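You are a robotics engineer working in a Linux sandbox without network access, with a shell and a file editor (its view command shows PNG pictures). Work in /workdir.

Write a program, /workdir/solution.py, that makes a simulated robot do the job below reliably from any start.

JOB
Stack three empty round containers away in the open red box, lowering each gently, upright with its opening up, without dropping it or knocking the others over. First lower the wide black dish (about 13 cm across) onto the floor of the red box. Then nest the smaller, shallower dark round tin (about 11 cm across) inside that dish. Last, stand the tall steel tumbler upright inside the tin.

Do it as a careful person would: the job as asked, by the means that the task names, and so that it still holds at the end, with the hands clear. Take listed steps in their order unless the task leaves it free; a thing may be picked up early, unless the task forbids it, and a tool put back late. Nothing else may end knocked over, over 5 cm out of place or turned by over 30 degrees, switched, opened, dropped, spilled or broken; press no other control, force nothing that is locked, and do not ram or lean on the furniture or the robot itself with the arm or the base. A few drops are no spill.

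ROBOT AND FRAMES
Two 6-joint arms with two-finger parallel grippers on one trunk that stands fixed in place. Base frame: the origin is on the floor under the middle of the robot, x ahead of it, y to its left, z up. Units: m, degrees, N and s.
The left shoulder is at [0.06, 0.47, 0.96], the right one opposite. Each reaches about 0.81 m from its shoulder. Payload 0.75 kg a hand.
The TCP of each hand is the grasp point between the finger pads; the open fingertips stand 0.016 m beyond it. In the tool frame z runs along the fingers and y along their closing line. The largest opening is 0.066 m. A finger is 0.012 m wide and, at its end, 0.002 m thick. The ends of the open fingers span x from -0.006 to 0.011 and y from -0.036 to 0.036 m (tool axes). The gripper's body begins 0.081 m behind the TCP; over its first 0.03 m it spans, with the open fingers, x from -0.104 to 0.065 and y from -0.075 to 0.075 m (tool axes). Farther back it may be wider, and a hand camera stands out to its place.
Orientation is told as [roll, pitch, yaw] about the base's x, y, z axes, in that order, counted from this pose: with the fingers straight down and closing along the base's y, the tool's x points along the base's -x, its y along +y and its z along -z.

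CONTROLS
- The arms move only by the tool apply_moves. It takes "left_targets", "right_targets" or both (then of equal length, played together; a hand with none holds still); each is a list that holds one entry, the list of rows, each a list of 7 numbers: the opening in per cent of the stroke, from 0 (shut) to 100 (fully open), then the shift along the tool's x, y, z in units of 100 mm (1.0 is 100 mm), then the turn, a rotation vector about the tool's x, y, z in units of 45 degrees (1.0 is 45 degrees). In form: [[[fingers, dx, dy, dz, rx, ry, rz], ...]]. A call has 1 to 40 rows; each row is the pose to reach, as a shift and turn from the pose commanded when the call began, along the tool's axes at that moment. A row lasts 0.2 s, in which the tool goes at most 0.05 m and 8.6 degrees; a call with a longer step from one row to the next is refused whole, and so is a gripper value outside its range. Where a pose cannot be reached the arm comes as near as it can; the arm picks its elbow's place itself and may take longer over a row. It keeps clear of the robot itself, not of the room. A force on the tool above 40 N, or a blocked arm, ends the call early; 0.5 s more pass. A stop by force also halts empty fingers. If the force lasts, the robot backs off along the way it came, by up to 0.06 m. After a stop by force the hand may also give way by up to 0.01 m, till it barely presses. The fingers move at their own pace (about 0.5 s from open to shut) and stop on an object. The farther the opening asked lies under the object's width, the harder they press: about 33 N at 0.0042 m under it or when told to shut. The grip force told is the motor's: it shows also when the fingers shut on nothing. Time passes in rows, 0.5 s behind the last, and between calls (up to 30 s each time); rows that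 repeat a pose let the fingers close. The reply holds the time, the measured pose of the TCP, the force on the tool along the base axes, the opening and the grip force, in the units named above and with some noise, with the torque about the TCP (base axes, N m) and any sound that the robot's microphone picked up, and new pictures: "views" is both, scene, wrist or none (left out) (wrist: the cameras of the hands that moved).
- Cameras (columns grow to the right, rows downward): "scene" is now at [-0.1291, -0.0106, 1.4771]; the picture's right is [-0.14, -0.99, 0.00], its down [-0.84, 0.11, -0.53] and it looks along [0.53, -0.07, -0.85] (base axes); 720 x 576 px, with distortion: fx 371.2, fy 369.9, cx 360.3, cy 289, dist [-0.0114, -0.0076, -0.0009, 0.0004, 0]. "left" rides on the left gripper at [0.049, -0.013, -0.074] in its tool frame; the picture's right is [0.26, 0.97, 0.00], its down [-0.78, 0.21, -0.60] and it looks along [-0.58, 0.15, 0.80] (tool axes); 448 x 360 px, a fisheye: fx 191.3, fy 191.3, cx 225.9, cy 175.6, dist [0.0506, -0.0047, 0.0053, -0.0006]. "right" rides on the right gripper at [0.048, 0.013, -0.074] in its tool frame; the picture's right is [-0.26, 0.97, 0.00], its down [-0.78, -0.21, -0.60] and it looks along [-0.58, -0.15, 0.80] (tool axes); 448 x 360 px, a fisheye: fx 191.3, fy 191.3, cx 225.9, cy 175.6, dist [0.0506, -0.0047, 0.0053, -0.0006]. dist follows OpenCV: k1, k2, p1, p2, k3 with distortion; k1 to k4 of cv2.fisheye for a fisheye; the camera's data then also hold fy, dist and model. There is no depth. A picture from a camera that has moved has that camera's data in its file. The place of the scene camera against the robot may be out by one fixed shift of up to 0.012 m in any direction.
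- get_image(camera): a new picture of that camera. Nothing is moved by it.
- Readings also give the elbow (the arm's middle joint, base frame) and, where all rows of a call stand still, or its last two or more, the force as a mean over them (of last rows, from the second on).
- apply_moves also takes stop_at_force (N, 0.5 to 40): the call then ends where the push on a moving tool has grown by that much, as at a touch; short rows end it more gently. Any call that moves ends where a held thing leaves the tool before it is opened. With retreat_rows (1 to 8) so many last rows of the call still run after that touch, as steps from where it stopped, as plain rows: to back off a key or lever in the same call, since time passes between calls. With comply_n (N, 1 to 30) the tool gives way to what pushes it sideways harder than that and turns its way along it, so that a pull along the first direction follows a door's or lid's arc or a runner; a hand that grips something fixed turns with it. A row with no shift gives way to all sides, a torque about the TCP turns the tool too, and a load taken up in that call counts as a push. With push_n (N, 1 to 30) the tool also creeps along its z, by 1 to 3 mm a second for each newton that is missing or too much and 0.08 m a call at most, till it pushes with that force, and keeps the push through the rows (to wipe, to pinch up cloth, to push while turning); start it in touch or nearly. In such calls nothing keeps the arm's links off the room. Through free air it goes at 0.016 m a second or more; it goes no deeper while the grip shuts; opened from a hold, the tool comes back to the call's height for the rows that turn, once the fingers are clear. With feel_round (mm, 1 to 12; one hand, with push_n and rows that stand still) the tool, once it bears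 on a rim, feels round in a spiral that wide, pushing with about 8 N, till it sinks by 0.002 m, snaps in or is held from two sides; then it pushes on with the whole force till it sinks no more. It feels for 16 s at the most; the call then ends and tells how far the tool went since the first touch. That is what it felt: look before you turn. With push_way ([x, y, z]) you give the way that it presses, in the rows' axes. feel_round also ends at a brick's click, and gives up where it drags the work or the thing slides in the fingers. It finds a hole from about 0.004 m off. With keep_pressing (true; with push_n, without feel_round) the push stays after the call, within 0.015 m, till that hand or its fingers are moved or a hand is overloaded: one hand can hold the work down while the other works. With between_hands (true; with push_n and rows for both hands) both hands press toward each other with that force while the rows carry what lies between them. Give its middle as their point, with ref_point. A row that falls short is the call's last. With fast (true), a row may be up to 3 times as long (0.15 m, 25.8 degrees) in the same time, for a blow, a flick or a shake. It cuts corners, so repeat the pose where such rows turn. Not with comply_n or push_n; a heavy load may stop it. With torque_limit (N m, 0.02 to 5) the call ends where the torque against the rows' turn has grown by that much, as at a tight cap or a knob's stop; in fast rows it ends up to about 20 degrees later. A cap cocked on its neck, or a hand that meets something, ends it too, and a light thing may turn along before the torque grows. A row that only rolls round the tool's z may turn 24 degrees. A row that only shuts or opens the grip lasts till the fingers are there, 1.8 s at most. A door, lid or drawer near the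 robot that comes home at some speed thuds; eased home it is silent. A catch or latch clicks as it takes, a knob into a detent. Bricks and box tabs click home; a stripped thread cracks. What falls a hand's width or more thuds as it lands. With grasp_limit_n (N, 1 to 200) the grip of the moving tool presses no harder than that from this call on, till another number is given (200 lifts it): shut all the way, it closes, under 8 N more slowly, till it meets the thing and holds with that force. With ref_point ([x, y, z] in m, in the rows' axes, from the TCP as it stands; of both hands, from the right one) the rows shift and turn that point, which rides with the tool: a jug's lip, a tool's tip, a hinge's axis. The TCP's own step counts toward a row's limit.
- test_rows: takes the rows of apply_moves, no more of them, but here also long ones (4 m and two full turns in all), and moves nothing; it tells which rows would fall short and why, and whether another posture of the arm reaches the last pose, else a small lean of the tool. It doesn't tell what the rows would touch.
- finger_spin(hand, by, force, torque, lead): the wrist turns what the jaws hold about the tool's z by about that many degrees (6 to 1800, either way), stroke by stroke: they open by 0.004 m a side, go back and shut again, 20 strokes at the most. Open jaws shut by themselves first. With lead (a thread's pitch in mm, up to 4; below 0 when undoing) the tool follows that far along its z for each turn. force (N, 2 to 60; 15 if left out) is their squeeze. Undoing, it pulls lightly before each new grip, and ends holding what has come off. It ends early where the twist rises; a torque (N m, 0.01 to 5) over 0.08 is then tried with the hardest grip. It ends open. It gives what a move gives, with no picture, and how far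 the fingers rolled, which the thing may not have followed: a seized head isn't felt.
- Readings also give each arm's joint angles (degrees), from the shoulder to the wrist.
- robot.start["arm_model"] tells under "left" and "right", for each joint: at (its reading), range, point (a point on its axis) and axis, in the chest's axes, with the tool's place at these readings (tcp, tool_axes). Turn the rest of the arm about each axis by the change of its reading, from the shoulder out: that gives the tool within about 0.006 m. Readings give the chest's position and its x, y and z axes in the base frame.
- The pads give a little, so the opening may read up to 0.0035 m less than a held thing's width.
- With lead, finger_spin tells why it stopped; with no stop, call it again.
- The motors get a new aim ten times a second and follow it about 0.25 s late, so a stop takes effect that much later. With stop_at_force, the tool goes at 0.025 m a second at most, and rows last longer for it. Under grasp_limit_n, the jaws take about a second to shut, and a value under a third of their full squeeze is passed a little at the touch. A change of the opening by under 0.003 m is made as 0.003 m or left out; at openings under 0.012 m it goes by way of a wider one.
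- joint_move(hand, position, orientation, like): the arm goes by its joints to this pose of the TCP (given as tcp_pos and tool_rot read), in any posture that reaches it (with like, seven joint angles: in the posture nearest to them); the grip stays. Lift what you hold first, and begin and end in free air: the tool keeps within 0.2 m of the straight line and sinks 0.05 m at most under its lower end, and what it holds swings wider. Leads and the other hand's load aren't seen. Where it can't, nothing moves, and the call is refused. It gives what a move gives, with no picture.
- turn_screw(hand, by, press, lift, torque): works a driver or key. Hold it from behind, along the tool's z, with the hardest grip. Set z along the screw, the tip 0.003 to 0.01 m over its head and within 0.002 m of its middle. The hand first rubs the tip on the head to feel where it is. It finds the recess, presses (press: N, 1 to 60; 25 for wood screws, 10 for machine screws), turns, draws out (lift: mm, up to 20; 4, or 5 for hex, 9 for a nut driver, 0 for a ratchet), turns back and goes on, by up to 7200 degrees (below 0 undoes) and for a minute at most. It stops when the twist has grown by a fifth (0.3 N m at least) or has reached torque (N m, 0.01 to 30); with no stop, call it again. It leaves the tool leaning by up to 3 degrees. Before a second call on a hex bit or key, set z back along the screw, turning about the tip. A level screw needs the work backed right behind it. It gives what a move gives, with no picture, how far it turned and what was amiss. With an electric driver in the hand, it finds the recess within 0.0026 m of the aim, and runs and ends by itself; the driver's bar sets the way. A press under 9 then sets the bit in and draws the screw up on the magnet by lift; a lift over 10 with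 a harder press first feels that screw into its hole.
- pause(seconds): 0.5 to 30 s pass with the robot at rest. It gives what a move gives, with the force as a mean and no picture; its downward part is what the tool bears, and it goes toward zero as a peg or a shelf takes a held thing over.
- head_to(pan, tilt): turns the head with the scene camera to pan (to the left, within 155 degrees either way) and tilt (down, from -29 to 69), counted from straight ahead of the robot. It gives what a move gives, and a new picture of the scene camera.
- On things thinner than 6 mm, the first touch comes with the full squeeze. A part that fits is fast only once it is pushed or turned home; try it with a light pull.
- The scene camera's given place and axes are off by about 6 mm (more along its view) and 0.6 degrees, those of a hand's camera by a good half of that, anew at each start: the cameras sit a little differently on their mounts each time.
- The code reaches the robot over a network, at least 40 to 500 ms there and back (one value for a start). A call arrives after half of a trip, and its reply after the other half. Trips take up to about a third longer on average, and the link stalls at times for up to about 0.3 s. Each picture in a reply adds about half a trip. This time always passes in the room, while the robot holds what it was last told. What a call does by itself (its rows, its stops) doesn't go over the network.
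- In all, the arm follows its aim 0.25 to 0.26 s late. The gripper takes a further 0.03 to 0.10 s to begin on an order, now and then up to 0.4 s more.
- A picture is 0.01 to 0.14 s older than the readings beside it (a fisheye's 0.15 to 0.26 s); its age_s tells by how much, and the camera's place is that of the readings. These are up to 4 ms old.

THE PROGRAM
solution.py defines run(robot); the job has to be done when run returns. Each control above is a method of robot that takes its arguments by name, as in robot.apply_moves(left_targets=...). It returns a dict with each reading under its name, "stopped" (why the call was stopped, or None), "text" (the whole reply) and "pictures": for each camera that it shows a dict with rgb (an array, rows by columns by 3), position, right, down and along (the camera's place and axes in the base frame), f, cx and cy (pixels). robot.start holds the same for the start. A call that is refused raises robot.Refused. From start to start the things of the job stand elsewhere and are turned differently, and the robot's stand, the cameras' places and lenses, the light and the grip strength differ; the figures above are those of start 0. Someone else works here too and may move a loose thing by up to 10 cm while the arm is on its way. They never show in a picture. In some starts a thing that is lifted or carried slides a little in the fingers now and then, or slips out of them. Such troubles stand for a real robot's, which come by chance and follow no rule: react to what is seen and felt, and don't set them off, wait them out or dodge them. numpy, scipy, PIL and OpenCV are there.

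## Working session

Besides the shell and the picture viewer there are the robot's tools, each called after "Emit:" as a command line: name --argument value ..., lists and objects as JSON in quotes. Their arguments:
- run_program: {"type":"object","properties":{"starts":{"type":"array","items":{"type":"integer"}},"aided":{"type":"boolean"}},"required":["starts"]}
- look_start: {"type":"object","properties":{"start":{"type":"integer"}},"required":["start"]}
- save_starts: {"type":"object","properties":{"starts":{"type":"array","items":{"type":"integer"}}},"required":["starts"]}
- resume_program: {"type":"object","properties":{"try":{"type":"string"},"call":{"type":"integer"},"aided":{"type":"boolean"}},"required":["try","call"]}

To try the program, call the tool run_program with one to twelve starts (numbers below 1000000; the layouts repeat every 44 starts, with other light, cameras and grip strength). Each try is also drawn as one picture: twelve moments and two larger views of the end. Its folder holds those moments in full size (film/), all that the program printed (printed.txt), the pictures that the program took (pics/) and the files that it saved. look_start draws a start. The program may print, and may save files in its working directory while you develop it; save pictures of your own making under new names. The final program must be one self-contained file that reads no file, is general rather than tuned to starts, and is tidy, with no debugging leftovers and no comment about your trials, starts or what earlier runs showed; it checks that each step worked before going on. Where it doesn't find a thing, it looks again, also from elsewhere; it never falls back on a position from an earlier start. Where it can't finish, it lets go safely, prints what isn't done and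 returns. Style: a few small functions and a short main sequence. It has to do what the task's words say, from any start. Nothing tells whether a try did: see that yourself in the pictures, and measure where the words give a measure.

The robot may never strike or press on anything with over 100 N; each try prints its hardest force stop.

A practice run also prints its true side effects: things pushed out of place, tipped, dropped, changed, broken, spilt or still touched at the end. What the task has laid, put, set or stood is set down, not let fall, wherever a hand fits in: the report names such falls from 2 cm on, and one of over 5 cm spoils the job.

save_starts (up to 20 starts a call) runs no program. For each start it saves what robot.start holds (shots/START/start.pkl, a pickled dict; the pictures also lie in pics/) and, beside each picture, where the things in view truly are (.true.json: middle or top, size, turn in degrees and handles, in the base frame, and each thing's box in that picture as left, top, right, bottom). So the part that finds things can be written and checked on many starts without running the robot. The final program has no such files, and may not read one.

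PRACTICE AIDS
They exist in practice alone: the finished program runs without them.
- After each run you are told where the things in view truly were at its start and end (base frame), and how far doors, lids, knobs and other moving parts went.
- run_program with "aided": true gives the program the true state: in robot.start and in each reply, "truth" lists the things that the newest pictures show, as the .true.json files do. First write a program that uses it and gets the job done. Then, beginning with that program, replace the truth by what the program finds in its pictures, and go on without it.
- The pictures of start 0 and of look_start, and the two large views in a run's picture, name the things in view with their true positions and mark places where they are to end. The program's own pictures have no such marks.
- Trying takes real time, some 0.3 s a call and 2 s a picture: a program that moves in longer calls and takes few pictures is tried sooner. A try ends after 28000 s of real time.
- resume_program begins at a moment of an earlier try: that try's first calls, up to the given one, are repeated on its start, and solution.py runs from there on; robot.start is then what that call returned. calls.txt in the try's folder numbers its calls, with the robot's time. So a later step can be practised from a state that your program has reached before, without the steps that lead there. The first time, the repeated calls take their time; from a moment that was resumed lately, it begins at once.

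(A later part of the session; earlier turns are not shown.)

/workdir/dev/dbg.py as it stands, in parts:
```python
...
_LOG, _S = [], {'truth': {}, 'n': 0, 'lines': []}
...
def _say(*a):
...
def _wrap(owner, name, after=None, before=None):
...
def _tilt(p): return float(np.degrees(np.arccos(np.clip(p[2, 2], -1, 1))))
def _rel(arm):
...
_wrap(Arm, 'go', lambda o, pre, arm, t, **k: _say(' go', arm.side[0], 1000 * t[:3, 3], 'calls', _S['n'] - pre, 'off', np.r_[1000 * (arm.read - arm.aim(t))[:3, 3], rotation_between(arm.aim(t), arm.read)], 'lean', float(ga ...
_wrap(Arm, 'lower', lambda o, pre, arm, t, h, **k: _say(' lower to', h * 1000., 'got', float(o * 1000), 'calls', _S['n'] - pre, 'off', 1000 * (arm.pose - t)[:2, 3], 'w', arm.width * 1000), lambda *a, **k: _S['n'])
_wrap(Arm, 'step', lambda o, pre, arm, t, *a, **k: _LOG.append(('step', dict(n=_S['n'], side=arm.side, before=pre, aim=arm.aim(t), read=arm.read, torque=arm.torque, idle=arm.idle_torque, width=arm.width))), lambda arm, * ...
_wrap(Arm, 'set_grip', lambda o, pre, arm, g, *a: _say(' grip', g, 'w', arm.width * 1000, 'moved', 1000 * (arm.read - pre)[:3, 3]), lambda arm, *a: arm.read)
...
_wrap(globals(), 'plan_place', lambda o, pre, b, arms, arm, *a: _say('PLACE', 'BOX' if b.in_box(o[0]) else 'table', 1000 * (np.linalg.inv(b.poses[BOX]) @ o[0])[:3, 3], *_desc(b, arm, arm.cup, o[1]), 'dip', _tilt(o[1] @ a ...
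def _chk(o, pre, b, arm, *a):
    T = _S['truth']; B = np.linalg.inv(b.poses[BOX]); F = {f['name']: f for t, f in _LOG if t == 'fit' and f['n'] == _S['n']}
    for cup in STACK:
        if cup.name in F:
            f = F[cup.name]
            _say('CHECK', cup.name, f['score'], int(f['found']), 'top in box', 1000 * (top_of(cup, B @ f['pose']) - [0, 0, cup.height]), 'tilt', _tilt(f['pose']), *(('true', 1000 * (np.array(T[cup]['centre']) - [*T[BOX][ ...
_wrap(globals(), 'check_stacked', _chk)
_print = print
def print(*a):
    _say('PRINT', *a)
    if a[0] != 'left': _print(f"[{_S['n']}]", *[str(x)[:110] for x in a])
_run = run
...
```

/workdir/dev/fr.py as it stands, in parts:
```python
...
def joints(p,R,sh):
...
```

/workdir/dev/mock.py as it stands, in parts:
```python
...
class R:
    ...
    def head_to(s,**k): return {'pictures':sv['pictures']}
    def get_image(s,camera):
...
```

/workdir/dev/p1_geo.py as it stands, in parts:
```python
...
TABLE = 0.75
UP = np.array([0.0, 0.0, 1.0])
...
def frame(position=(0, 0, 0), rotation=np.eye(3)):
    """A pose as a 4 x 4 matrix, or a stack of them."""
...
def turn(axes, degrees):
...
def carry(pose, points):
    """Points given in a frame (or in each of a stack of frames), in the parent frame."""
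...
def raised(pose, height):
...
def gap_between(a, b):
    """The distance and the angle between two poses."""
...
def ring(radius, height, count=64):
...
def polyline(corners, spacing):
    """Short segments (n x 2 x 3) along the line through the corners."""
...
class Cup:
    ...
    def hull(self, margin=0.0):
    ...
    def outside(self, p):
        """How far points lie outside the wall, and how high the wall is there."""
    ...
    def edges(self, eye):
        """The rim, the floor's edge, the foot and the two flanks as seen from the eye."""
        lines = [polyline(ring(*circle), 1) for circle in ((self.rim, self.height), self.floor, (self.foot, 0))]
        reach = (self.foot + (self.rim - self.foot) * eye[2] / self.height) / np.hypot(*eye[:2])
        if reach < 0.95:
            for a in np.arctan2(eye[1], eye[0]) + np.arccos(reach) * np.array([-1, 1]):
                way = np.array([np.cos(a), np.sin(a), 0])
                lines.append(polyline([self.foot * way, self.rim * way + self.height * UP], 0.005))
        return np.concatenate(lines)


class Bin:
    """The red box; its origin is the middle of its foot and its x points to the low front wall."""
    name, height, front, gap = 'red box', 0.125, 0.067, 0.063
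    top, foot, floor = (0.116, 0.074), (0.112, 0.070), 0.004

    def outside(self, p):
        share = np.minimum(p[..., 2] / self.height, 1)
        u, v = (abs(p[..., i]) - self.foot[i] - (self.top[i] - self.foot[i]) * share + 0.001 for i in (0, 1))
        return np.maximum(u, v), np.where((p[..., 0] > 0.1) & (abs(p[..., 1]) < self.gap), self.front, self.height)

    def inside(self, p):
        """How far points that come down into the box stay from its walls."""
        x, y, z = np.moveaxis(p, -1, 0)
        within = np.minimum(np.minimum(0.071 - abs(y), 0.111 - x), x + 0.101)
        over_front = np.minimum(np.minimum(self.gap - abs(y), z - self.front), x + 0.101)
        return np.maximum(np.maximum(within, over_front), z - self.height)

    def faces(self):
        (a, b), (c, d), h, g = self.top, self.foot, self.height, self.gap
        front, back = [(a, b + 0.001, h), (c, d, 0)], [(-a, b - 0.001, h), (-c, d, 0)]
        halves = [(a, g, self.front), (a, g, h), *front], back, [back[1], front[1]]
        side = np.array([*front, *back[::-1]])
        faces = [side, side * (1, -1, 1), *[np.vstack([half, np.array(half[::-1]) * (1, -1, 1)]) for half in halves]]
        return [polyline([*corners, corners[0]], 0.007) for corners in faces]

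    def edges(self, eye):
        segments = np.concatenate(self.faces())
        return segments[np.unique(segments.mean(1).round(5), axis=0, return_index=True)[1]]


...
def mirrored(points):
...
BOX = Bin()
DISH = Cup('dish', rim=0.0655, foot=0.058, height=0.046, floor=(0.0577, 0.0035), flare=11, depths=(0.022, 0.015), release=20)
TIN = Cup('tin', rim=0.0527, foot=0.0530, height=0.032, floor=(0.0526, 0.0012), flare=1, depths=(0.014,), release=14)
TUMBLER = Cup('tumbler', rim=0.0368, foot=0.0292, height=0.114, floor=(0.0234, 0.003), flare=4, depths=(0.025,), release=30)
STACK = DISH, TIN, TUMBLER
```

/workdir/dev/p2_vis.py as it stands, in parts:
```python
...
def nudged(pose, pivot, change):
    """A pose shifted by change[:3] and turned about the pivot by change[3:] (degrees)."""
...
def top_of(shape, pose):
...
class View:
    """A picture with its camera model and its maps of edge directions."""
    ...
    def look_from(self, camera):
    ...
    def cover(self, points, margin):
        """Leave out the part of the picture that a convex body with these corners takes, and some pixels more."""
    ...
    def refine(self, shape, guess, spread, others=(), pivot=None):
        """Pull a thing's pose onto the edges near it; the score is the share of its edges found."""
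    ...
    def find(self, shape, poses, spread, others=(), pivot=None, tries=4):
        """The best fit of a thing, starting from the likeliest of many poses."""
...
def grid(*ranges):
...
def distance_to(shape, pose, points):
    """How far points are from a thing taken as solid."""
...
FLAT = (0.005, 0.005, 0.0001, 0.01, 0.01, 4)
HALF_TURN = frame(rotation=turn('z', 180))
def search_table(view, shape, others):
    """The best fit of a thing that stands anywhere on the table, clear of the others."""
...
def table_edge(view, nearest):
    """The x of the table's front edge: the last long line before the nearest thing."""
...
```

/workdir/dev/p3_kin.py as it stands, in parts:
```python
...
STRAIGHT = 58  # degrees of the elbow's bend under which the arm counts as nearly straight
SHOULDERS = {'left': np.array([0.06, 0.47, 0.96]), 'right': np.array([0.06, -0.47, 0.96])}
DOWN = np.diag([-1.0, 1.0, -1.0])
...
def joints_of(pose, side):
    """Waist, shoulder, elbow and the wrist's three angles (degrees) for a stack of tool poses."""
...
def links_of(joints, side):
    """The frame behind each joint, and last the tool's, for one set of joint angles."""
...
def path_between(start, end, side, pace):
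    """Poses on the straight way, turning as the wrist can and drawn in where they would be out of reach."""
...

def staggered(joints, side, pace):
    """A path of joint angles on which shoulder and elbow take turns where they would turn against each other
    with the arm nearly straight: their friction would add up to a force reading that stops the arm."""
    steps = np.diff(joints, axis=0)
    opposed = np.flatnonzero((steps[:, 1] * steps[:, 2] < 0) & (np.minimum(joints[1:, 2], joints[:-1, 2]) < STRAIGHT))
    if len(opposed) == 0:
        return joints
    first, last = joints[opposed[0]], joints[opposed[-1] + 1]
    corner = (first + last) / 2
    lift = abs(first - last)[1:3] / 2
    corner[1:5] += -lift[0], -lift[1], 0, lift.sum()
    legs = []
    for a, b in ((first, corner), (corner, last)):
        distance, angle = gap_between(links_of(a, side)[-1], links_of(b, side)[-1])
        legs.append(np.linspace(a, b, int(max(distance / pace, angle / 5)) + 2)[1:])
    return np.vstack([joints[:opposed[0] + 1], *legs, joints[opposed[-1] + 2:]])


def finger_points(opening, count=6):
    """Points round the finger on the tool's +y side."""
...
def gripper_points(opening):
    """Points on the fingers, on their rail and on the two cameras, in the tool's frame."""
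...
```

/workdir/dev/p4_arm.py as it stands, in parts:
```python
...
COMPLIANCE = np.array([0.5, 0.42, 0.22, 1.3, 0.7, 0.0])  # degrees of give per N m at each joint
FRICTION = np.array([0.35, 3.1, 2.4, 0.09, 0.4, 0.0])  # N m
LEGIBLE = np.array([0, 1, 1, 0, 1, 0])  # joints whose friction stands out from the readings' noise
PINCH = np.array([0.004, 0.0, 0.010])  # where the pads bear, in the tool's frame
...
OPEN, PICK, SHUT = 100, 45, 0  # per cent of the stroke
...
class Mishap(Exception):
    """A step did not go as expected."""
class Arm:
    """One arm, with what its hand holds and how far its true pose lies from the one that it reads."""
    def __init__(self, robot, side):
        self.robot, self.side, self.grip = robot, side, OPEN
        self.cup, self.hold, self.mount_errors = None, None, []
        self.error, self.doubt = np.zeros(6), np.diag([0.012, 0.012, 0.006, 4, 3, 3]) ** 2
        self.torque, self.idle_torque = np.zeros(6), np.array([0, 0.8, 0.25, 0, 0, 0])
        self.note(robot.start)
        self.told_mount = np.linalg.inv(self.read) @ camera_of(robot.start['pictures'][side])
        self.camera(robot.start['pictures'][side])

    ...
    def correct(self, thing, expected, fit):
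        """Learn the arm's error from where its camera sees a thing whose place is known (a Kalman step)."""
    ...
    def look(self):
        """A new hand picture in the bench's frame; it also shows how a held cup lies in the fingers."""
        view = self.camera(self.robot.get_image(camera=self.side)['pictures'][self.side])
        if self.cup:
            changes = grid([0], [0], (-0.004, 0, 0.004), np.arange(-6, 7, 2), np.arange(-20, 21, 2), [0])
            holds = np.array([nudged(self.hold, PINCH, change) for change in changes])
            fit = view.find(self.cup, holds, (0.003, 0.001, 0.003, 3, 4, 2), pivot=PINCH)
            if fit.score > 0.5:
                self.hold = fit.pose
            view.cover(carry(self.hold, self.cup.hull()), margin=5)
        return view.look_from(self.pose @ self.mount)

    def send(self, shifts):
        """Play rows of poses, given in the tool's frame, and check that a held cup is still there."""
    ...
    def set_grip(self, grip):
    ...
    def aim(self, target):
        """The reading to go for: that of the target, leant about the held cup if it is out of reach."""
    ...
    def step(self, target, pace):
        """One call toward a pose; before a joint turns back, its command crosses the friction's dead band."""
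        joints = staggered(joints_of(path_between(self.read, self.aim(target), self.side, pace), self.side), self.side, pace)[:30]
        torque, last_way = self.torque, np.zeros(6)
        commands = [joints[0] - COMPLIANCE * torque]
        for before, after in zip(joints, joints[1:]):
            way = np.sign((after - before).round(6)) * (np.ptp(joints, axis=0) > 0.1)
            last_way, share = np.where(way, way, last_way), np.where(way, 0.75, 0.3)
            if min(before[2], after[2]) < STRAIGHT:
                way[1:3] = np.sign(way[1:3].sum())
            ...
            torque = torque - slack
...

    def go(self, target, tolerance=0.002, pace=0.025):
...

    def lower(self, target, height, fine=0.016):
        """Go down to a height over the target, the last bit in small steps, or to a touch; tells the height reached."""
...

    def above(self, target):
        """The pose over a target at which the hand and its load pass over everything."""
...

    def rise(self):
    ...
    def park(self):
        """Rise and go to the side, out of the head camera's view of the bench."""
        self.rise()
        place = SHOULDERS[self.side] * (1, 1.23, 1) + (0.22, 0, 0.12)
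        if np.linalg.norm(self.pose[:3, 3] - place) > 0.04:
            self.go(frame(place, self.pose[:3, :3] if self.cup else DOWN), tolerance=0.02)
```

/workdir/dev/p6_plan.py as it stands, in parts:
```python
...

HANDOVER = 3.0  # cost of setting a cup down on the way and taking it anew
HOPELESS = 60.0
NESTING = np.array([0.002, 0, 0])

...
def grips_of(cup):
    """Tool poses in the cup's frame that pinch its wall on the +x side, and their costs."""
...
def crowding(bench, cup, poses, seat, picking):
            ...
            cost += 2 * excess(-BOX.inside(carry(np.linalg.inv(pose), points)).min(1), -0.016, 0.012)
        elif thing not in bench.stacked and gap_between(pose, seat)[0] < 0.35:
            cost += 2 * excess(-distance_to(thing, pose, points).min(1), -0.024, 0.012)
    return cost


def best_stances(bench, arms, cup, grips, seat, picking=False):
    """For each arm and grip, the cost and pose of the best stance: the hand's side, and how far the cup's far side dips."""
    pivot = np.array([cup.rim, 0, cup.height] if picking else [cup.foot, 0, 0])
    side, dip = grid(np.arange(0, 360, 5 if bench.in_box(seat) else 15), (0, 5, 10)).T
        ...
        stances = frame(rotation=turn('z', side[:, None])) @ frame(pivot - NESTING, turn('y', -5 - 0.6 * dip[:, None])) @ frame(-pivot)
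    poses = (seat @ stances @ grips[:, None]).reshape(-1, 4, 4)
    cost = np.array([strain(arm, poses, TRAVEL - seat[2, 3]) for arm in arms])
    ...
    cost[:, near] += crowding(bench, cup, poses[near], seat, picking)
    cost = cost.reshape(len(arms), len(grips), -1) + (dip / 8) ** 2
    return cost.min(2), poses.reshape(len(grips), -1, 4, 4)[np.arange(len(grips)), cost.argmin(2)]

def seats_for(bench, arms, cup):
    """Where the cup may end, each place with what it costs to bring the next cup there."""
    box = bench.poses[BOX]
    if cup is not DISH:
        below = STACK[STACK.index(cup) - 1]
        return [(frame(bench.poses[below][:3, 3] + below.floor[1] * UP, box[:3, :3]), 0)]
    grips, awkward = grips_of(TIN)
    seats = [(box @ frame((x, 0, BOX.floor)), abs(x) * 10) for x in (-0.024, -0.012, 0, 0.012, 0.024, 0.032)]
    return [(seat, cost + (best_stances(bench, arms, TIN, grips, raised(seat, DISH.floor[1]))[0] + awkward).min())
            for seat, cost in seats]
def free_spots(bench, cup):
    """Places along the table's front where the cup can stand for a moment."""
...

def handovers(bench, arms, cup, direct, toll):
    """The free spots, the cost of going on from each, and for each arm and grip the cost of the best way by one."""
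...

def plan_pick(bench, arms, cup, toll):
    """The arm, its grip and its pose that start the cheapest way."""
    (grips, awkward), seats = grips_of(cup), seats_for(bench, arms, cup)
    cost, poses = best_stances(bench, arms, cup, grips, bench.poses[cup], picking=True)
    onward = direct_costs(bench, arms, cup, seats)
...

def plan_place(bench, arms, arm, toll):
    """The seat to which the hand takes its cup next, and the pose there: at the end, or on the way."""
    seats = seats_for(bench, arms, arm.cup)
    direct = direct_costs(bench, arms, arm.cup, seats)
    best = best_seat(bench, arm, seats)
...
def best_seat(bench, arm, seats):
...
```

View /workdir/view/a.png

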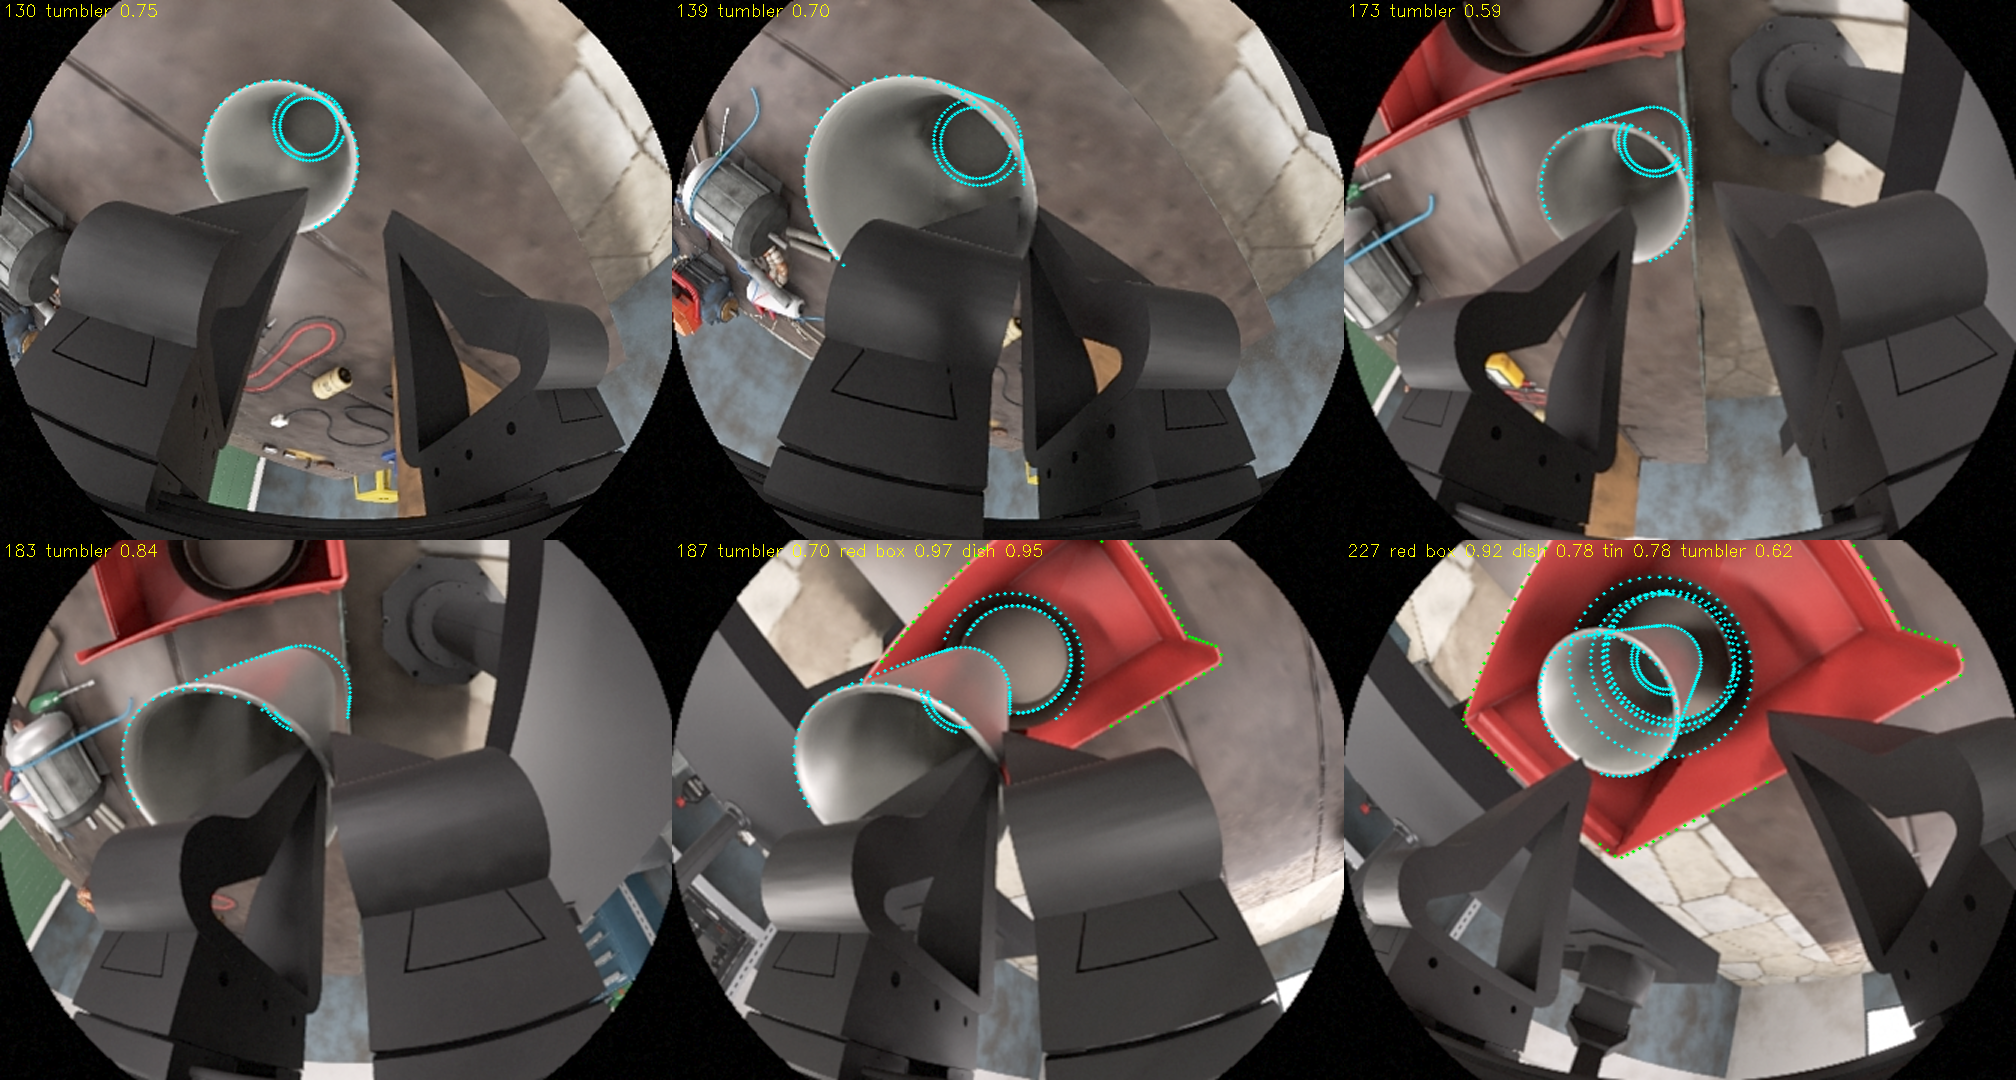

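```bash
cd /workdir/dev; python - <<'E'
s=open('p1_geo.py').read()
old=s[s.index('        """The rim, the floor\'s edge, the foot and the two flanks'):s.index("class Bin")]
new='''        """The rim, the floor's edge and, where the eye sees the outer wall, its flanks and its foot."""
        lines = [polyline(ring(*circle), 1) for circle in ((self.rim, self.height), self.floor)]
        reach = (self.foot + (self.rim - self.foot) * eye[2] / self.height) / np.hypot(*eye[:2])
        if reach < 0.95:
            angle = np.arctan2(eye[1], eye[0]) + np.arccos(reach) * np.linspace(-1, 1, int(20 * np.arccos(reach)))
            way = np.column_stack([np.cos(angle), np.sin(angle), 0 * angle])
            top = self.rim * way + self.height * UP
            lines.append(polyline([top[0], *(self.foot * way), top[-1]], 0.005))
        return np.concatenate(lines)


'''
s=s.replace(old,new).replace("foot=0.0292","foot=0.028"); open('p1_geo.py','w').write(s)

s=open('p3_kin.py').read()
s=s.replace("def staggered(joints, side, pace):","def staggered(joints, side):").replace("int(max(distance / pace, angle / 5)) + 2","int(max(distance / 0.015, angle / 5)) + 2")
open('p3_kin.py','w').write(s)

s=open('p4_arm.py').read()
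s=s.replace("""FRICTION = np.array([0.35, 3.1, 2.4, 0.09, 0.4, 0.0])  # N m
""","""FRICTION = np.array([0.35, 3.2, 2.5, 0.09, 0.4, 0.0])  # N m
IDLE = np.array([0, 1.1, 0.45, 0, 0, 0])  # the middle of the torques that friction holds
TOUCH = -5.0  # the shoulder's torque when the hand bears down with some 6 N
""")
s=s.replace("""        self.torque, self.idle_torque = np.zeros(6), np.array([0, 0.8, 0.25, 0, 0, 0])
""","""        self.torque = np.zeros(6)
""")
old=s[s.index("        joints = staggered("):s.index("    def go(")]
new='''        joints = staggered(joints_of(path_between(self.read, self.aim(target), self.side, pace), self.side), self.side)[:30]
        torque = self.torque
        commands = [joints[0] - COMPLIANCE * torque]
        for before, after in zip(joints, joints[1:]):
            way = np.sign((after - before).round(6)) * (np.ptp(joints, axis=0) > 0.1)
            share = np.where(way, 0.75, 0.3)
            if min(before[2], after[2]) < STRAIGHT:
                way[1:3] = np.sign(way[1:3].sum())
            slack = way * np.clip(way * (torque - IDLE) + share * FRICTION, 0, 2.2 * FRICTION)
            torque = torque - slack
            if abs(COMPLIANCE * slack).max() > 0.2:
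                commands.append(before - COMPLIANCE * torque)
            commands.append(after - COMPLIANCE * torque)
        start, *poses = [links_of(command, self.side)[-1] for command in commands[:41]]
        self.torque = torque
        self.send(np.linalg.inv(start) @ poses)

'''
s=s.replace(old,new)
old=s[s.index("    def lower("):s.index("    def above(")]
new='''    def lower(self, target, height, fine=0.0):
        """Go down to a height over the target or to a touch, under `fine` in small steps; tells the height reached."""
        for _ in range(30):
            now = self.pose[2, 3] - target[2, 3]
            if now < height + 0.002 or self.torque[1] < TOUCH:
                break
            drop = min(np.clip(now - fine, 0.004, 0.015), now - height)
            self.step(raised(target, now - drop) if now > fine else raised(self.pose, -drop), pace=0.004)
        return now

'''
s=s.replace(old,new)
s=s.replace("grid([0], [0], (-0.004, 0, 0.004), np.arange(-6, 7, 2), np.arange(-20, 21, 2), [0])","grid([0], [0], np.arange(-0.004, 0.013, 0.004), np.arange(-6, 7, 2), np.arange(-30, 31, 2), [0])")
s=s.replace("""        place = SHOULDERS[self.side] * (1, 1.23, 1) + (0.22, 0, 0.12)
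""","""        place = np.array([0.40, 0.45, 1.08] if self.cup else [0.28, 0.58, 1.08]) * np.sign(SHOULDERS[self.side])
""").replace("""Rise and go to the side, out of the head camera's view of the bench.""","""Rise and go to the side, out of the head camera's view; a held cup stays over the table.""")
open('p4_arm.py','w').write(s)

s=open('p6_plan.py').read()
s=s.replace("elif thing not in bench.stacked and gap_between","elif (picking or thing not in bench.stacked) and gap_between")
old=s[s.index("    pivot = np.array([cup.rim, 0, cup.height] if picking"):s.index("    poses = (seat @ stances")]
new='''    nesting = cup is TIN and bench.in_box(seat) and not picking
    pivot = np.array([cup.rim, 0, cup.height] if picking else [cup.foot, 0, 0])
    side, dip = grid(np.arange(0, 360, 5 if bench.in_box(seat) else 15), (5, 8, 11) if nesting else (0, 5, 10)).T
    stances = frame(rotation=turn('z', side[:, None])) @ frame(pivot - nesting * FINGER_ROOM, turn('y', -dip[:, None])) @ frame(-pivot)
'''
s=s.replace(old,new).replace("+ (dip / 8) ** 2","+ ((dip - dip.min()) / 8) ** 2").replace("NESTING = np.array([0.002, 0, 0])","FINGER_ROOM = np.array([0.002, 0, 0])  # the tin goes in off centre and dipped, to leave room for the outer finger")
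s=s.replace("def plan_pick(bench, arms, cup, toll):","def plan_pick(bench, arms, cup):").replace("""    (grips, awkward), seats = grips_of(cup), seats_for(bench, arms, cup)
    cost, poses""","""    (grips, awkward), seats, toll = grips_of(cup), seats_for(bench, arms, cup), toll_for(bench, cup)
    cost, poses""")
s=s.replace("def plan_place(bench, arms, arm, toll):","def plan_place(bench, arms, arm):").replace("""    seats = seats_for(bench, arms, arm.cup)
    direct""","""    seats, toll = seats_for(bench, arms, arm.cup), toll_for(bench, arm.cup)
    direct""")
s=s.replace("HANDOVER = 3.0  # cost of setting a cup down on the way and taking it anew\n","")
s=s.replace("def handovers(",'''def toll_for(bench, cup):
    """The cost of setting a cup down on the way and taking it anew; it grows with every time."""
    return 3.0 * 1.5 ** bench.set_downs[cup]


def handovers(''')
open('p6_plan.py','w').write(s)
E
cat > p5_bench.py <<'E'


# ---------------------------------------------------------------- keeping track of the things

HEAD_POSES = (0, 48), (-20, 52), (20, 52), (0, 38)
LEAST_SCORE = {BOX: 0.6, DISH: 0.7, TIN: 0.68, TUMBLER: 0.52}


class Bench:
    """Where the things stand, as the head's camera sees them; cups in the box go with it."""

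    def __init__(self, robot):
        self.robot, self.poses, self.stacked, self.view, self.edge = robot, {}, [], None, None
        self.alarms, self.set_downs = {}, collections.Counter()

    def others(self, thing):
        return [(other, pose) for other, pose in self.poses.items() if other is not thing]

    def in_box(self, pose):
        return distance_to(BOX, self.poses[BOX], pose[:3, 3][None])[0] < 0

    def survey(self, held=None):
        """Find the box and the cups on the table, turning the head for other views while one is missing."""
        boxed = {cup: np.linalg.inv(self.poses[BOX]) @ pose for cup, pose in self.others(BOX) if self.in_box(pose)}
        things, sightings = [BOX] + [cup for cup in STACK if cup is not held and cup not in boxed], []
        for pan, tilt in HEAD_POSES:
            view, found = View(self.robot.head_to(pan=pan, tilt=tilt)['pictures']['scene']), {}
            for thing in things:
                fit = search_table(view, thing, list(found.items()))
                if fit.score > LEAST_SCORE[thing]:
                    found[thing] = fit.pose
            if BOX in found:
                sightings.append((view, found))
            if len(found) == len(things):
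                break
        if not sightings:
            raise Mishap('the red box is not in sight')
        self.view, found = max(sightings, key=lambda sighting: len(sighting[1]))
        if self.poses and found[BOX][:3, 0] @ self.poses[BOX][:3, 0] < 0:
            found[BOX] = self.view.refine(BOX, found[BOX] @ HALF_TURN, FLAT).pose
        self.edge = table_edge(self.view, min(pose[0, 3] for pose in found.values()))
        self.poses = {**found, **{cup: found[BOX] @ place for cup, place in boxed.items()}}

    def alarm(self, thing):
        """Raise a mishap for a thing that seems to have moved, unless that proved wrong at this place before."""
        if thing not in self.alarms or gap_between(self.alarms[thing], self.poses[thing])[0] > 0.015:
            self.alarms[thing] = self.poses[thing]
            raise Mishap(f'the {thing.name} seems to have moved')

    def check_unmoved(self, arm):
        """Compare what the arm leaves in the head camera's view with the last survey."""
        view = View(self.robot.get_image(camera='scene')['pictures']['scene'])
        elbow, wrist = links_of(arm.joints, arm.side)[2:4, :3, 3]
        cube = grid(*[(-0.05, 0.05)] * 3)
        view.cover(np.vstack([elbow + cube, wrist + cube]), margin=5)
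        view.cover(np.vstack([wrist + cube, carry(arm.pose, gripper_points(arm.width))]), margin=7)
        if arm.cup:
            view.cover(carry(arm.pose @ arm.hold, arm.cup.hull()), margin=7)
        self.view.clear = view.clear
        for thing, pose in self.poses.items():
            if thing is BOX or not self.in_box(pose):
                before, now = (each.refine(thing, pose, FLAT, self.others(thing)) for each in (self.view, view))
                if before.count > 40 and (now.score < 0.6 * before.score or gap_between(before.pose, now.pose)[0] > 0.008):
                    self.alarm(thing)

    def fit(self, view, thing, reach, tilt):
        """A thing's fit in a hand picture, sought within this reach of its place and this many degrees of level."""
        shifts = np.arange(-reach, reach + 0.001, 0.004)
        poses = frame(grid(shifts, shifts, (-0.002 * tilt, 0, 0.002 * tilt))) @ self.poses[thing]
        return view.find(thing, poses, (0.01, 0.01, 0.002 * tilt, tilt, tilt, 4), self.others(thing))

    def sight(self, arm, things, reach):
        """Take the arm's bearings from things under its camera; an empty hand has to see them."""
        view = arm.look()
        for thing in things:
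            fit = self.fit(view, thing, reach, tilt=2 if arm.cup else 4)
            if fit.score > 0.5:
                arm.correct(thing, self.poses[thing], fit)
                view.look_from(arm.pose @ arm.mount)
            elif not arm.cup:
                raise Mishap(f'the {arm.side} hand does not see the {thing.name}')
            elif fit.count > 30:
                self.alarm(thing)
        return view

    def settle_front(self, arm):
        """Tell the box's low front from its back, which only a look from above shows well."""
        view, fits = arm.look(), []
        for _ in range(2):
            self.poses[BOX] = self.poses[BOX] @ HALF_TURN
            fits.append(self.fit(view, BOX, 0.032, tilt=4))
        if fits[0].score > fits[1].score:
            self.poses[BOX] = self.poses[BOX] @ HALF_TURN

    def seat_on_stack(self):
        """The middle of the floor on which the next cup is to stand."""
        if not self.stacked:
            return raised(self.poses[BOX], BOX.floor)
        return raised(self.poses[self.stacked[-1]], self.stacked[-1].floor[1])

    def inspect(self, view, cup):
        """Seek a cup in the box: level on its seat, which counts as stacked, or else leaning somewhere."""
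        seat, room = self.seat_on_stack(), self.stacked[-1].foot - cup.foot + 0.008 if self.stacked else 0.06
        shifts = np.arange(-room, room + 0.001, 0.003)
        self.poses.pop(cup, None)
        level = view.find(cup, seat @ frame(grid(shifts, shifts, [0])), (0.005, 0.005, 0.002, 1, 1, 4), self.others(cup))
        if level.score > LEAST_SCORE[cup] and gap_between(seat, level.pose)[0] < room + 0.004:
            self.poses[cup] = frame((top_of(cup, level.pose) - top_of(cup, seat)) * (1, 1, 0)) @ seat
            self.stacked.append(cup)
            return
        x, y, way, lean = grid(np.arange(-0.08, 0.081, 0.005), np.arange(-0.04, 0.041, 0.005), np.arange(0, 360, 20), np.arange(0, 41, 5)).T
        places = np.column_stack([x, y, BOX.floor + cup.foot * np.sin(np.radians(lean))])
        poses = self.poses[BOX] @ frame(places, turn('ZYZ', np.column_stack([way, lean, -way])))
        leaning = view.find(cup, poses, (0.005, 0.005, 0.005, 4, 4, 4), self.others(cup), tries=8)
        if leaning.score > LEAST_SCORE[cup] + 0.1:
            self.poses[cup] = leaning.pose
E
cat > p7_main.py <<'E'


# ---------------------------------------------------------------- the steps

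def hover(bench, arm, thing):
    """Bring an empty hand over a thing, or as near as it comes with ease."""
    way = (bench.poses[thing][:3, 3] - SHOULDERS[arm.side]) * (1, 1, 0)
    place = bench.poses[thing][:3, 3] + 0.21 * UP - way * max(0, 1 - 0.62 / np.linalg.norm(way))
    yaw = np.degrees(np.arctan2(*(bench.poses[thing][1::-1, 0] if thing is BOX else way[1::-1])))
    arm.look()
    arm.go(frame(place, turn('z', yaw % 180 - 90) @ DOWN), tolerance=0.01)
    bench.check_unmoved(arm)


def distance(bench, arm, thing):
    return np.linalg.norm(bench.poses[thing][:3, 3] - SHOULDERS[arm.side])


def take_bearings(bench, arms):
    """Let each hand look at a tall thing near it, the hand that is nearer to the box at the box."""
    bench.survey()
    nearer, farther = sorted(arms, key=lambda arm: distance(bench, arm, BOX))
    hover(bench, nearer, BOX)
    bench.settle_front(nearer)
    bench.sight(nearer, [BOX], 0.032)
    nearer.park()
    mark = min({BOX, TUMBLER} & set(bench.poses), key=lambda thing: distance(bench, farther, thing))
    hover(bench, farther, mark)
    bench.sight(farther, [mark], 0.032)
    return True


def pick(bench, arm, cup, grip, pose):
    """Pinch the cup's wall and lift it to the height of travel."""
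    arm.go(raised(arm.above(pose), 0.02), tolerance=0.008)
    arm.set_grip(PICK)
    bench.check_unmoved(arm)
    bench.sight(arm, [cup], 0.024)
    arm.go(raised(pose, 0.055), tolerance=0.005, pace=0.015)
    bench.sight(arm, [cup], 0.012)
    if arm.lower(pose, 0, fine=0.002) > 0.006:
        raise Mishap(f'the fingers met something over the {cup.name}')
    arm.set_grip(SHUT)
    if not 0.0007 < arm.width < 0.012:
        raise Mishap(f'the fingers did not get the wall of the {cup.name}')
    arm.cup, arm.hold = cup, np.linalg.inv(grip)
    del bench.poses[cup]
    arm.step(raised(arm.pose, 0.025), pace=0.005)
    arm.look()
    arm.rise()
    arm.look()


def least_height(bench, arm, seat, pose):
    """How far over its pose the hand has to stop so that the outer finger can't wedge between tin and dish."""
    height = -0.015
    if arm.cup is TIN and bench.in_box(seat):
        fingers = mirrored(finger_points(arm.width, count=45))
        points = carry(np.linalg.inv(bench.poses[DISH]) @ pose, fingers)
        height = max(height, (DISH.height - points[DISH.outside(points)[0] > -0.005, 2]).max())
    return height


def set_down(bench, arm, seat, pose):
    """Lower the held cup onto a seat until it is borne, and let go."""
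    cup, goal = arm.cup, pose @ arm.hold
    marks = [BOX, *bench.stacked[-1:]] if bench.in_box(seat) else []

    def sighted(things):
        bench.sight(arm, things, 0.008)
        if gap_between(pose @ arm.hold, goal)[1] > 10:
            raise Mishap(f'the {cup.name} has turned in the fingers')
        return goal @ np.linalg.inv(arm.hold)

    arm.go(arm.above(pose), tolerance=0.008)
    bench.check_unmoved(arm)
    for height in (0.115, 0.065):
        if arm.lower(sighted(marks), height) > height + 0.007:
            raise Mishap(f'the {cup.name} met something on the way down')
    target = sighted(marks[1:])
    height = least_height(bench, arm, seat, target)
    if arm.lower(target, height, fine=max(height, 0) + 0.016) > max(height + 0.007, 0.018):
        raise Mishap(f'the {cup.name} met something over its seat')
    bench.poses[cup] = seat
    bench.set_downs[cup] += 1
    let_go(arm)


def let_go(arm):
    """Open the fingers and rise, at first only a little; a cup that comes along goes back and is twisted free."""
    cup, place, stands = arm.cup, arm.pose, arm.pose @ arm.hold
    arm.cup = None
    arm.set_grip(cup.release)
    for twist in (8, -8, 8):
        arm.go(raised(place, 0.022), tolerance=0.005, pace=0.005)
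        poses = raised(stands, np.arange(-0.008, 0.029, 0.002)[:, None])
        fit = arm.look().find(cup, poses, (0.003, 0.003, 0.002, 3, 3, 1))
        if fit.score < 0.6 or top_of(cup, fit.pose)[2] < top_of(cup, stands)[2] + 0.012:
            break
        arm.lower(place, 0)
        arm.go(nudged(place, place[:3, 3], np.r_[0, 0, 0.004, 0, 0, twist]), tolerance=0.005, pace=0.005)
    arm.rise()
    arm.set_grip(OPEN)


def bring(bench, arms, cup):
    """Move a cup one leg of its way, starting from what is seen; tells whether it is stacked."""
    arm = next((arm for arm in arms if arm.cup), None)
    bench.survey(held=arm and cup)
    if not arm and (cup not in bench.poses or bench.in_box(bench.poses[cup])):
        looker = min(arms, key=lambda arm: distance(bench, arm, BOX))
        hover(bench, looker, BOX)
        bench.inspect(bench.sight(looker, [BOX], 0.024), cup)
        if cup in bench.stacked:
            return True
        if cup not in bench.poses:
            raise Mishap(f'the {cup.name} is not in sight')
        looker.park()
    if not arm:
        arm, grip, pose = plan_pick(bench, arms, cup)
        pick(bench, arm, cup, grip, pose)
    set_down(bench, arm, *plan_place(bench, arms, arm))
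    if bench.in_box(bench.poses[cup]):
        bench.inspect(bench.sight(arm, [BOX], 0.016), cup)
    return cup in bench.stacked


def free_hands(bench, arms):
    """Stand a cup that is still held on a free spot of the table."""
    for arm in arms:
        if arm.cup:
            bench.survey(held=arm.cup)
            set_down(bench, arm, *best_seat(bench, arm, [(spot, 0) for spot in free_spots(bench, arm.cup)])[1:])
            arm.park()
    return True


def persist(step, bench, arms, *cup):
    """Repeat a step until it is done, each time with both hands up and aside; tells whether it worked."""
    for _ in range(10):
        try:
            for arm in arms:
                arm.clear_away()
            if step(bench, arms, *cup):
                return True
        except (Mishap, bench.robot.Refused) as mishap:
            print(f'Starting afresh: {mishap}.')
    return False


def run(robot):
    bench, arms = Bench(robot), [Arm(robot, side) for side in SHOULDERS]
    if persist(take_bearings, bench, arms):
        for cup in STACK:
            if not persist(bring, bench, arms, cup):
                break
    persist(free_hands, bench, arms)
    missing = [cup.name for cup in STACK if cup not in bench.stacked]
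    print('Not stacked: ' + ', '.join(missing) + '.' if missing else 'The dish, the tin and the tumbler are stacked in the box.')
E
cat >> p4_arm.py <<'E'

    def clear_away(self):
        """Park with the fingers open; those that are shut on no cup open a little before they rise."""
        if not self.cup and self.grip == SHUT:
            self.set_grip(TIN.release)
        self.park()
        if not self.cup and self.grip != OPEN:
            self.set_grip(OPEN)
E
python - <<'E'
s=open('/workdir/dev/p6_plan.py').read()
old=s[s.index("    box = bench.poses[BOX]\n    if cup is not DISH:"):s.index("    return [(seat, cost + (best")]
new='''    if cup is not DISH:
        return [(bench.seat_on_stack(), 0)]
    grips, awkward = grips_of(TIN)
    seats = [(bench.seat_on_stack() @ frame((x, 0, 0)), abs(x) * 10) for x in (-0.024, -0.012, 0, 0.012, 0.024, 0.032)]
'''
s=s.replace(old,new); open('/workdir/dev/p6_plan.py','w').write(s)
s=open('/workdir/dev/dbg.py').read()
s=s.replace(", idle=arm.idle_torque",", idle=IDLE")
old=s[s.index("def _chk("):s.index("_print = print")]
new='''def _chk(o, pre, b, view, cup):
    T = _S['truth']; B = np.linalg.inv(b.poses[BOX])
    for f in [f for t, f in _LOG if t == 'fit' and f['n'] == _S['n'] and f['name'] == cup.name]:
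        _say('CHECK', cup.name, cup in b.stacked, f['score'], int(f['found']), 'top in box', 1000 * (top_of(cup, B @ f['pose']) - [0, 0, cup.height]), 'tilt', _tilt(f['pose']), *(('true', 1000 * (np.array(T[cup]['centre']) - [*T[BOX]['centre'][:2], TABLE + cup.height / 2]) @ b.poses[BOX][:3, :3], T[cup]['tilt']) if cup in T else ()))
_wrap(Bench, 'inspect', _chk)
def _lg(o, pre, arm):
    cup, stands, n = pre
    _say('LEFT', cup.name, *[x for t, f in _LOG if t == 'fit' and f['n'] > n for x in (f['score'], float(1000 * (top_of(cup, f['pose']) - top_of(cup, stands))[2]))])
_wrap(globals(), 'let_go', _lg, lambda arm: (arm.cup, arm.pose @ arm.hold, _S['n']))
'''
s=s.replace(old,new).replace("'w', arm.width * 1000), lambda *a, **k: _S['n'])","'w', arm.width * 1000, 'tau', float(arm.torque[1]), *_rel(arm)), lambda *a, **k: _S['n'])")
s=s.replace("    if a[0] != 'left': _print","    _print")
open('/workdir/dev/dbg.py','w').write(s)
E
./build.sh; cat mock.py; OMP_NUM_THREADS=1 python mock.py | tail
```

```text
1086 ../solution.py
# a crude stand-in for the robot, only to catch coding errors before a real try
from t_common import *
L=load('008_start103'); start=L[0][1]; sv=[r for t,r in L if t=='survey'][0]
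class R:
    Refused=Exception
    def __init__(s):
        s.start=start; s.T={h:tool(start,h) for h in SHOULDERS}; s.w={h:.066 for h in SHOULDERS}; s.n=0
    def rep(s):
        d={'stopped':None}
        for h,T in s.T.items(): d.update({h+'_tcp_pos':T[:3,3].tolist(),h+'_tool_rot':Rotation.from_matrix(T[:3,:3]@DOWN).as_euler('xyz',degrees=True).tolist(),h+'_force':[0,0,0],h+'_ft_torque':[0,0,0],h+'_grip_width':s.w[h]})
        return d
    def apply_moves(s,**k):
        (key,(rows,)),=k.items(); h=key[:-8]; rows=np.array(rows); s.n+=1; assert len(rows)<=40
        P=frame(rows[:,1:4]/10,Rotation.from_rotvec(rows[:,4:]*45,degrees=True).as_matrix())
        for a,b in zip([np.eye(4),*P],P):
            d,t=gap_between(a,b); assert d<.05 and t<8.6,(d,t)
        s.T[h]=s.T[h]@P[-1]; s.w[h]=max(.002,rows[-1,0]*.00066); return s.rep()
    def head_to(s,**k): return {'pictures':sv['pictures']}
    def get_image(s,camera):
        if camera=='scene': return {'pictures':sv['pictures']}
        p=dict(start['pictures'][camera]); C=s.T[camera]@np.linalg.inv(tool(start,camera))@camera_of(p)
        p.update(position=C[:3,3],right=C[:3,0],down=C[:3,1],along=C[:3,2]); return {'pictures':{camera:p}}
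FRICTION[:]=0
f0=Bench.fit
def fit(b,v,t,r,**k): f=f0(b,v,t,r,**k); return Fit(b.poses[t],.9,100,np.eye(6)*1e-6)
Bench.fit=fit
r=R(); run(r); print(r.n)
Not stacked: dish, tin, tumbler.
355
```

Emit:
run_program --starts '[2,5,6,9,12,19]' --aided true

```text
start 2: the program ran to its end; ended at 547 s after 254 calls; force stops 0; side effects: none; picture: runs/014_start2/film.png
truly, at the start (base frame, m): black parts dish middle [0.571, -0.357, 0.773], turned -123.0 degrees; scrap box middle [0.471, -0.097, 0.812], turned -81.0 degrees; round tin middle [0.423, 0.153, 0.766], turned 161.0 degrees; steel tumbler middle [0.55, 0.314, 0.807], turned -134.0 degrees
truly, at the end (base frame, m): black parts dish middle [0.468, -0.093, 0.777], turned -95.0 degrees; scrap box middle [0.471, -0.096, 0.813], turned -81.0 degrees; round tin middle [0.468, -0.094, 0.774], turned 136.0 degrees; steel tumbler middle [0.47, -0.097, 0.819], turned 156.0 degrees
truly, parts that move: tester dial turns from 0 (shut) to 110 (open) degrees: 0 at the start, 0 to 0 on the way, 0 at the end; cooler motor shaft turns from 0 (shut) to 360 (open) degrees: -0 at the start, -0 to -0 on the way, -0 at the end
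[26] Starting afresh: the right hand does not see the dish.
[254] The dish, the tin and the tumbler are stacked in the box.

start 5: the program ran to its end; ended at 476 s after 247 calls; force stops 0; side effects: none; picture: runs/014_start5/film.png
truly, at the start (base frame, m): black parts dish middle [0.443, -0.304, 0.773], turned -79.0 degrees; scrap box middle [0.422, -0.122, 0.812], turned 88.0 degrees; round tin middle [0.519, 0.046, 0.766], turned 8.0 degrees; steel tumbler middle [0.383, 0.183, 0.807], turned 91.0 degrees
truly, at the end (base frame, m): black parts dish middle [0.441, -0.134, 0.777], turned 38.0 degrees; scrap box middle [0.422, -0.131, 0.813], turned 87.0 degrees; round tin middle [0.439, -0.134, 0.774], turned -147.0 degrees; steel tumbler middle [0.437, -0.137, 0.819], turned 9.0 degrees
truly, parts that move: cooler motor shaft turns from 0 (shut) to 360 (open) degrees: -0 at the start, -0 to -0 on the way, -0 at the end; tester dial turns from 0 (shut) to 110 (open) degrees: 0 at the start, 0 to 0 on the way, 0 at the end
[247] The dish, the tin and the tumbler are stacked in the box.

start 6: the program ran to its end; ended at 436 s after 205 calls; force stops 0; side effects: none; picture: runs/014_start6/film.png
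truly, at the start (base frame, m): black parts dish middle [0.514, -0.373, 0.773], turned -123.0 degrees; scrap box middle [0.479, -0.107, 0.812], turned 86.0 degrees; round tin middle [0.367, 0.086, 0.766], turned -7.0 degrees; steel tumbler middle [0.365, 0.228, 0.807], turned -152.0 degrees
truly, at the end (base frame, m): black parts dish middle [0.446, -0.106, 0.777], turned 135.0 degrees; scrap box middle [0.479, -0.107, 0.813], turned 86.0 degrees; round tin middle [0.444, -0.106, 0.774], turned 140.0 degrees; steel tumbler middle [0.444, -0.106, 0.819], turned -82.0 degrees
truly, parts that move: cooler motor shaft turns from 0 (shut) to 360 (open) degrees: -0 at the start, -0 to -0 on the way, -0 at the end; tester dial turns from 0 (shut) to 110 (open) degrees: 0 at the start, 0 to 0 on the way, 0 at the end
[205] The dish, the tin and the tumbler are stacked in the box.

start 9: the program ran to its end; ended at 639 s after 272 calls; force stops 0; side effects: none; picture: runs/014_start9/film.png
truly, at the start (base frame, m): black parts dish middle [0.427, -0.336, 0.773], turned -120.0 degrees; scrap box middle [0.445, -0.096, 0.812], turned -16.0 degrees; round tin middle [0.365, 0.128, 0.766], turned 11.0 degrees; steel tumbler middle [0.441, 0.38, 0.807], turned 4.0 degrees
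truly, at the end (base frame, m): black parts dish middle [0.449, -0.1, 0.777], turned -23.0 degrees; scrap box middle [0.447, -0.097, 0.813], turned -15.0 degrees; round tin middle [0.45, -0.101, 0.774], turned 25.0 degrees; steel tumbler middle [0.451, -0.103, 0.819], turned -64.0 degrees
truly, parts that move: cooler motor shaft turns from 0 (shut) to 360 (open) degrees: -0 at the start, -0 to -0 on the way, -0 at the end; tester dial turns from 0 (shut) to 110 (open) degrees: 0 at the start, 0 to 0 on the way, 0 at the end
[101] Starting afresh: the tin met something over its seat.
[151] Starting afresh: the tumbler has turned in the fingers.
[161] Starting afresh: the tumbler has turned in the fingers.
[170] Starting afresh: the tumbler has turned in the fingers.
[183] Starting afresh: the tumbler has turned in the fingers.
[191] Starting afresh: the tumbler has turned in the fingers.
[272] The dish, the tin and the tumbler are stacked in the box.

start 12: the program ran to its end; ended at 406 s after 169 calls; force stops 0; side effects: none; picture: runs/014_start12/film.png
truly, at the start (base frame, m): black parts dish middle [0.439, -0.184, 0.773], turned 122.0 degrees; scrap box middle [0.47, 0.064, 0.812], turned 132.0 degrees; round tin middle [0.416, 0.297, 0.766], turned -180.0 degrees; steel tumbler middle [0.569, 0.334, 0.807], turned 31.0 degrees
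truly, at the end (base frame, m): black parts dish middle [0.504, 0.09, 0.777], turned 106.0 degrees; scrap box middle [0.472, 0.064, 0.813], turned 130.0 degrees; round tin middle [0.506, 0.091, 0.774], turned -149.0 degrees; steel tumbler middle [0.503, 0.088, 0.819], turned 84.0 degrees
truly, parts that move: cooler motor shaft turns from 0 (shut) to 360 (open) degrees: -0 at the start, -0 to -0 on the way, -0 at the end; tester dial turns from 0 (shut) to 110 (open) degrees: 0 at the start, 0 to 0 on the way, 0 at the end
[169] The dish, the tin and the tumbler are stacked in the box.

start 19: the program ran to its end; ended at 401 s after 187 calls; force stops 0; side effects: none; picture: runs/014_start19/film.png
truly, at the start (base frame, m): black parts dish middle [0.503, -0.342, 0.773], turned -148.0 degrees; scrap box middle [0.438, -0.038, 0.812], turned 179.0 degrees; round tin middle [0.372, 0.158, 0.766], turned 10.0 degrees; steel tumbler middle [0.36, 0.298, 0.807], turned -172.0 degrees
truly, at the end (base frame, m): black parts dish middle [0.46, 0.018, 0.777], turned 24.0 degrees; scrap box middle [0.456, -0.023, 0.813], turned 176.0 degrees; round tin middle [0.459, 0.017, 0.774], turned -84.0 degrees; steel tumbler middle [0.458, 0.019, 0.819], turned 167.0 degrees
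truly, parts that move: cooler motor shaft turns from 0 (shut) to 360 (open) degrees: -0 at the start, -0 to -0 on the way, -0 at the end; tester dial turns from 0 (shut) to 110 (open) degrees: 0 at the start, 0 to 0 on the way, 0 at the end
[187] The dish, the tin and the tumbler are stacked in the box.
```

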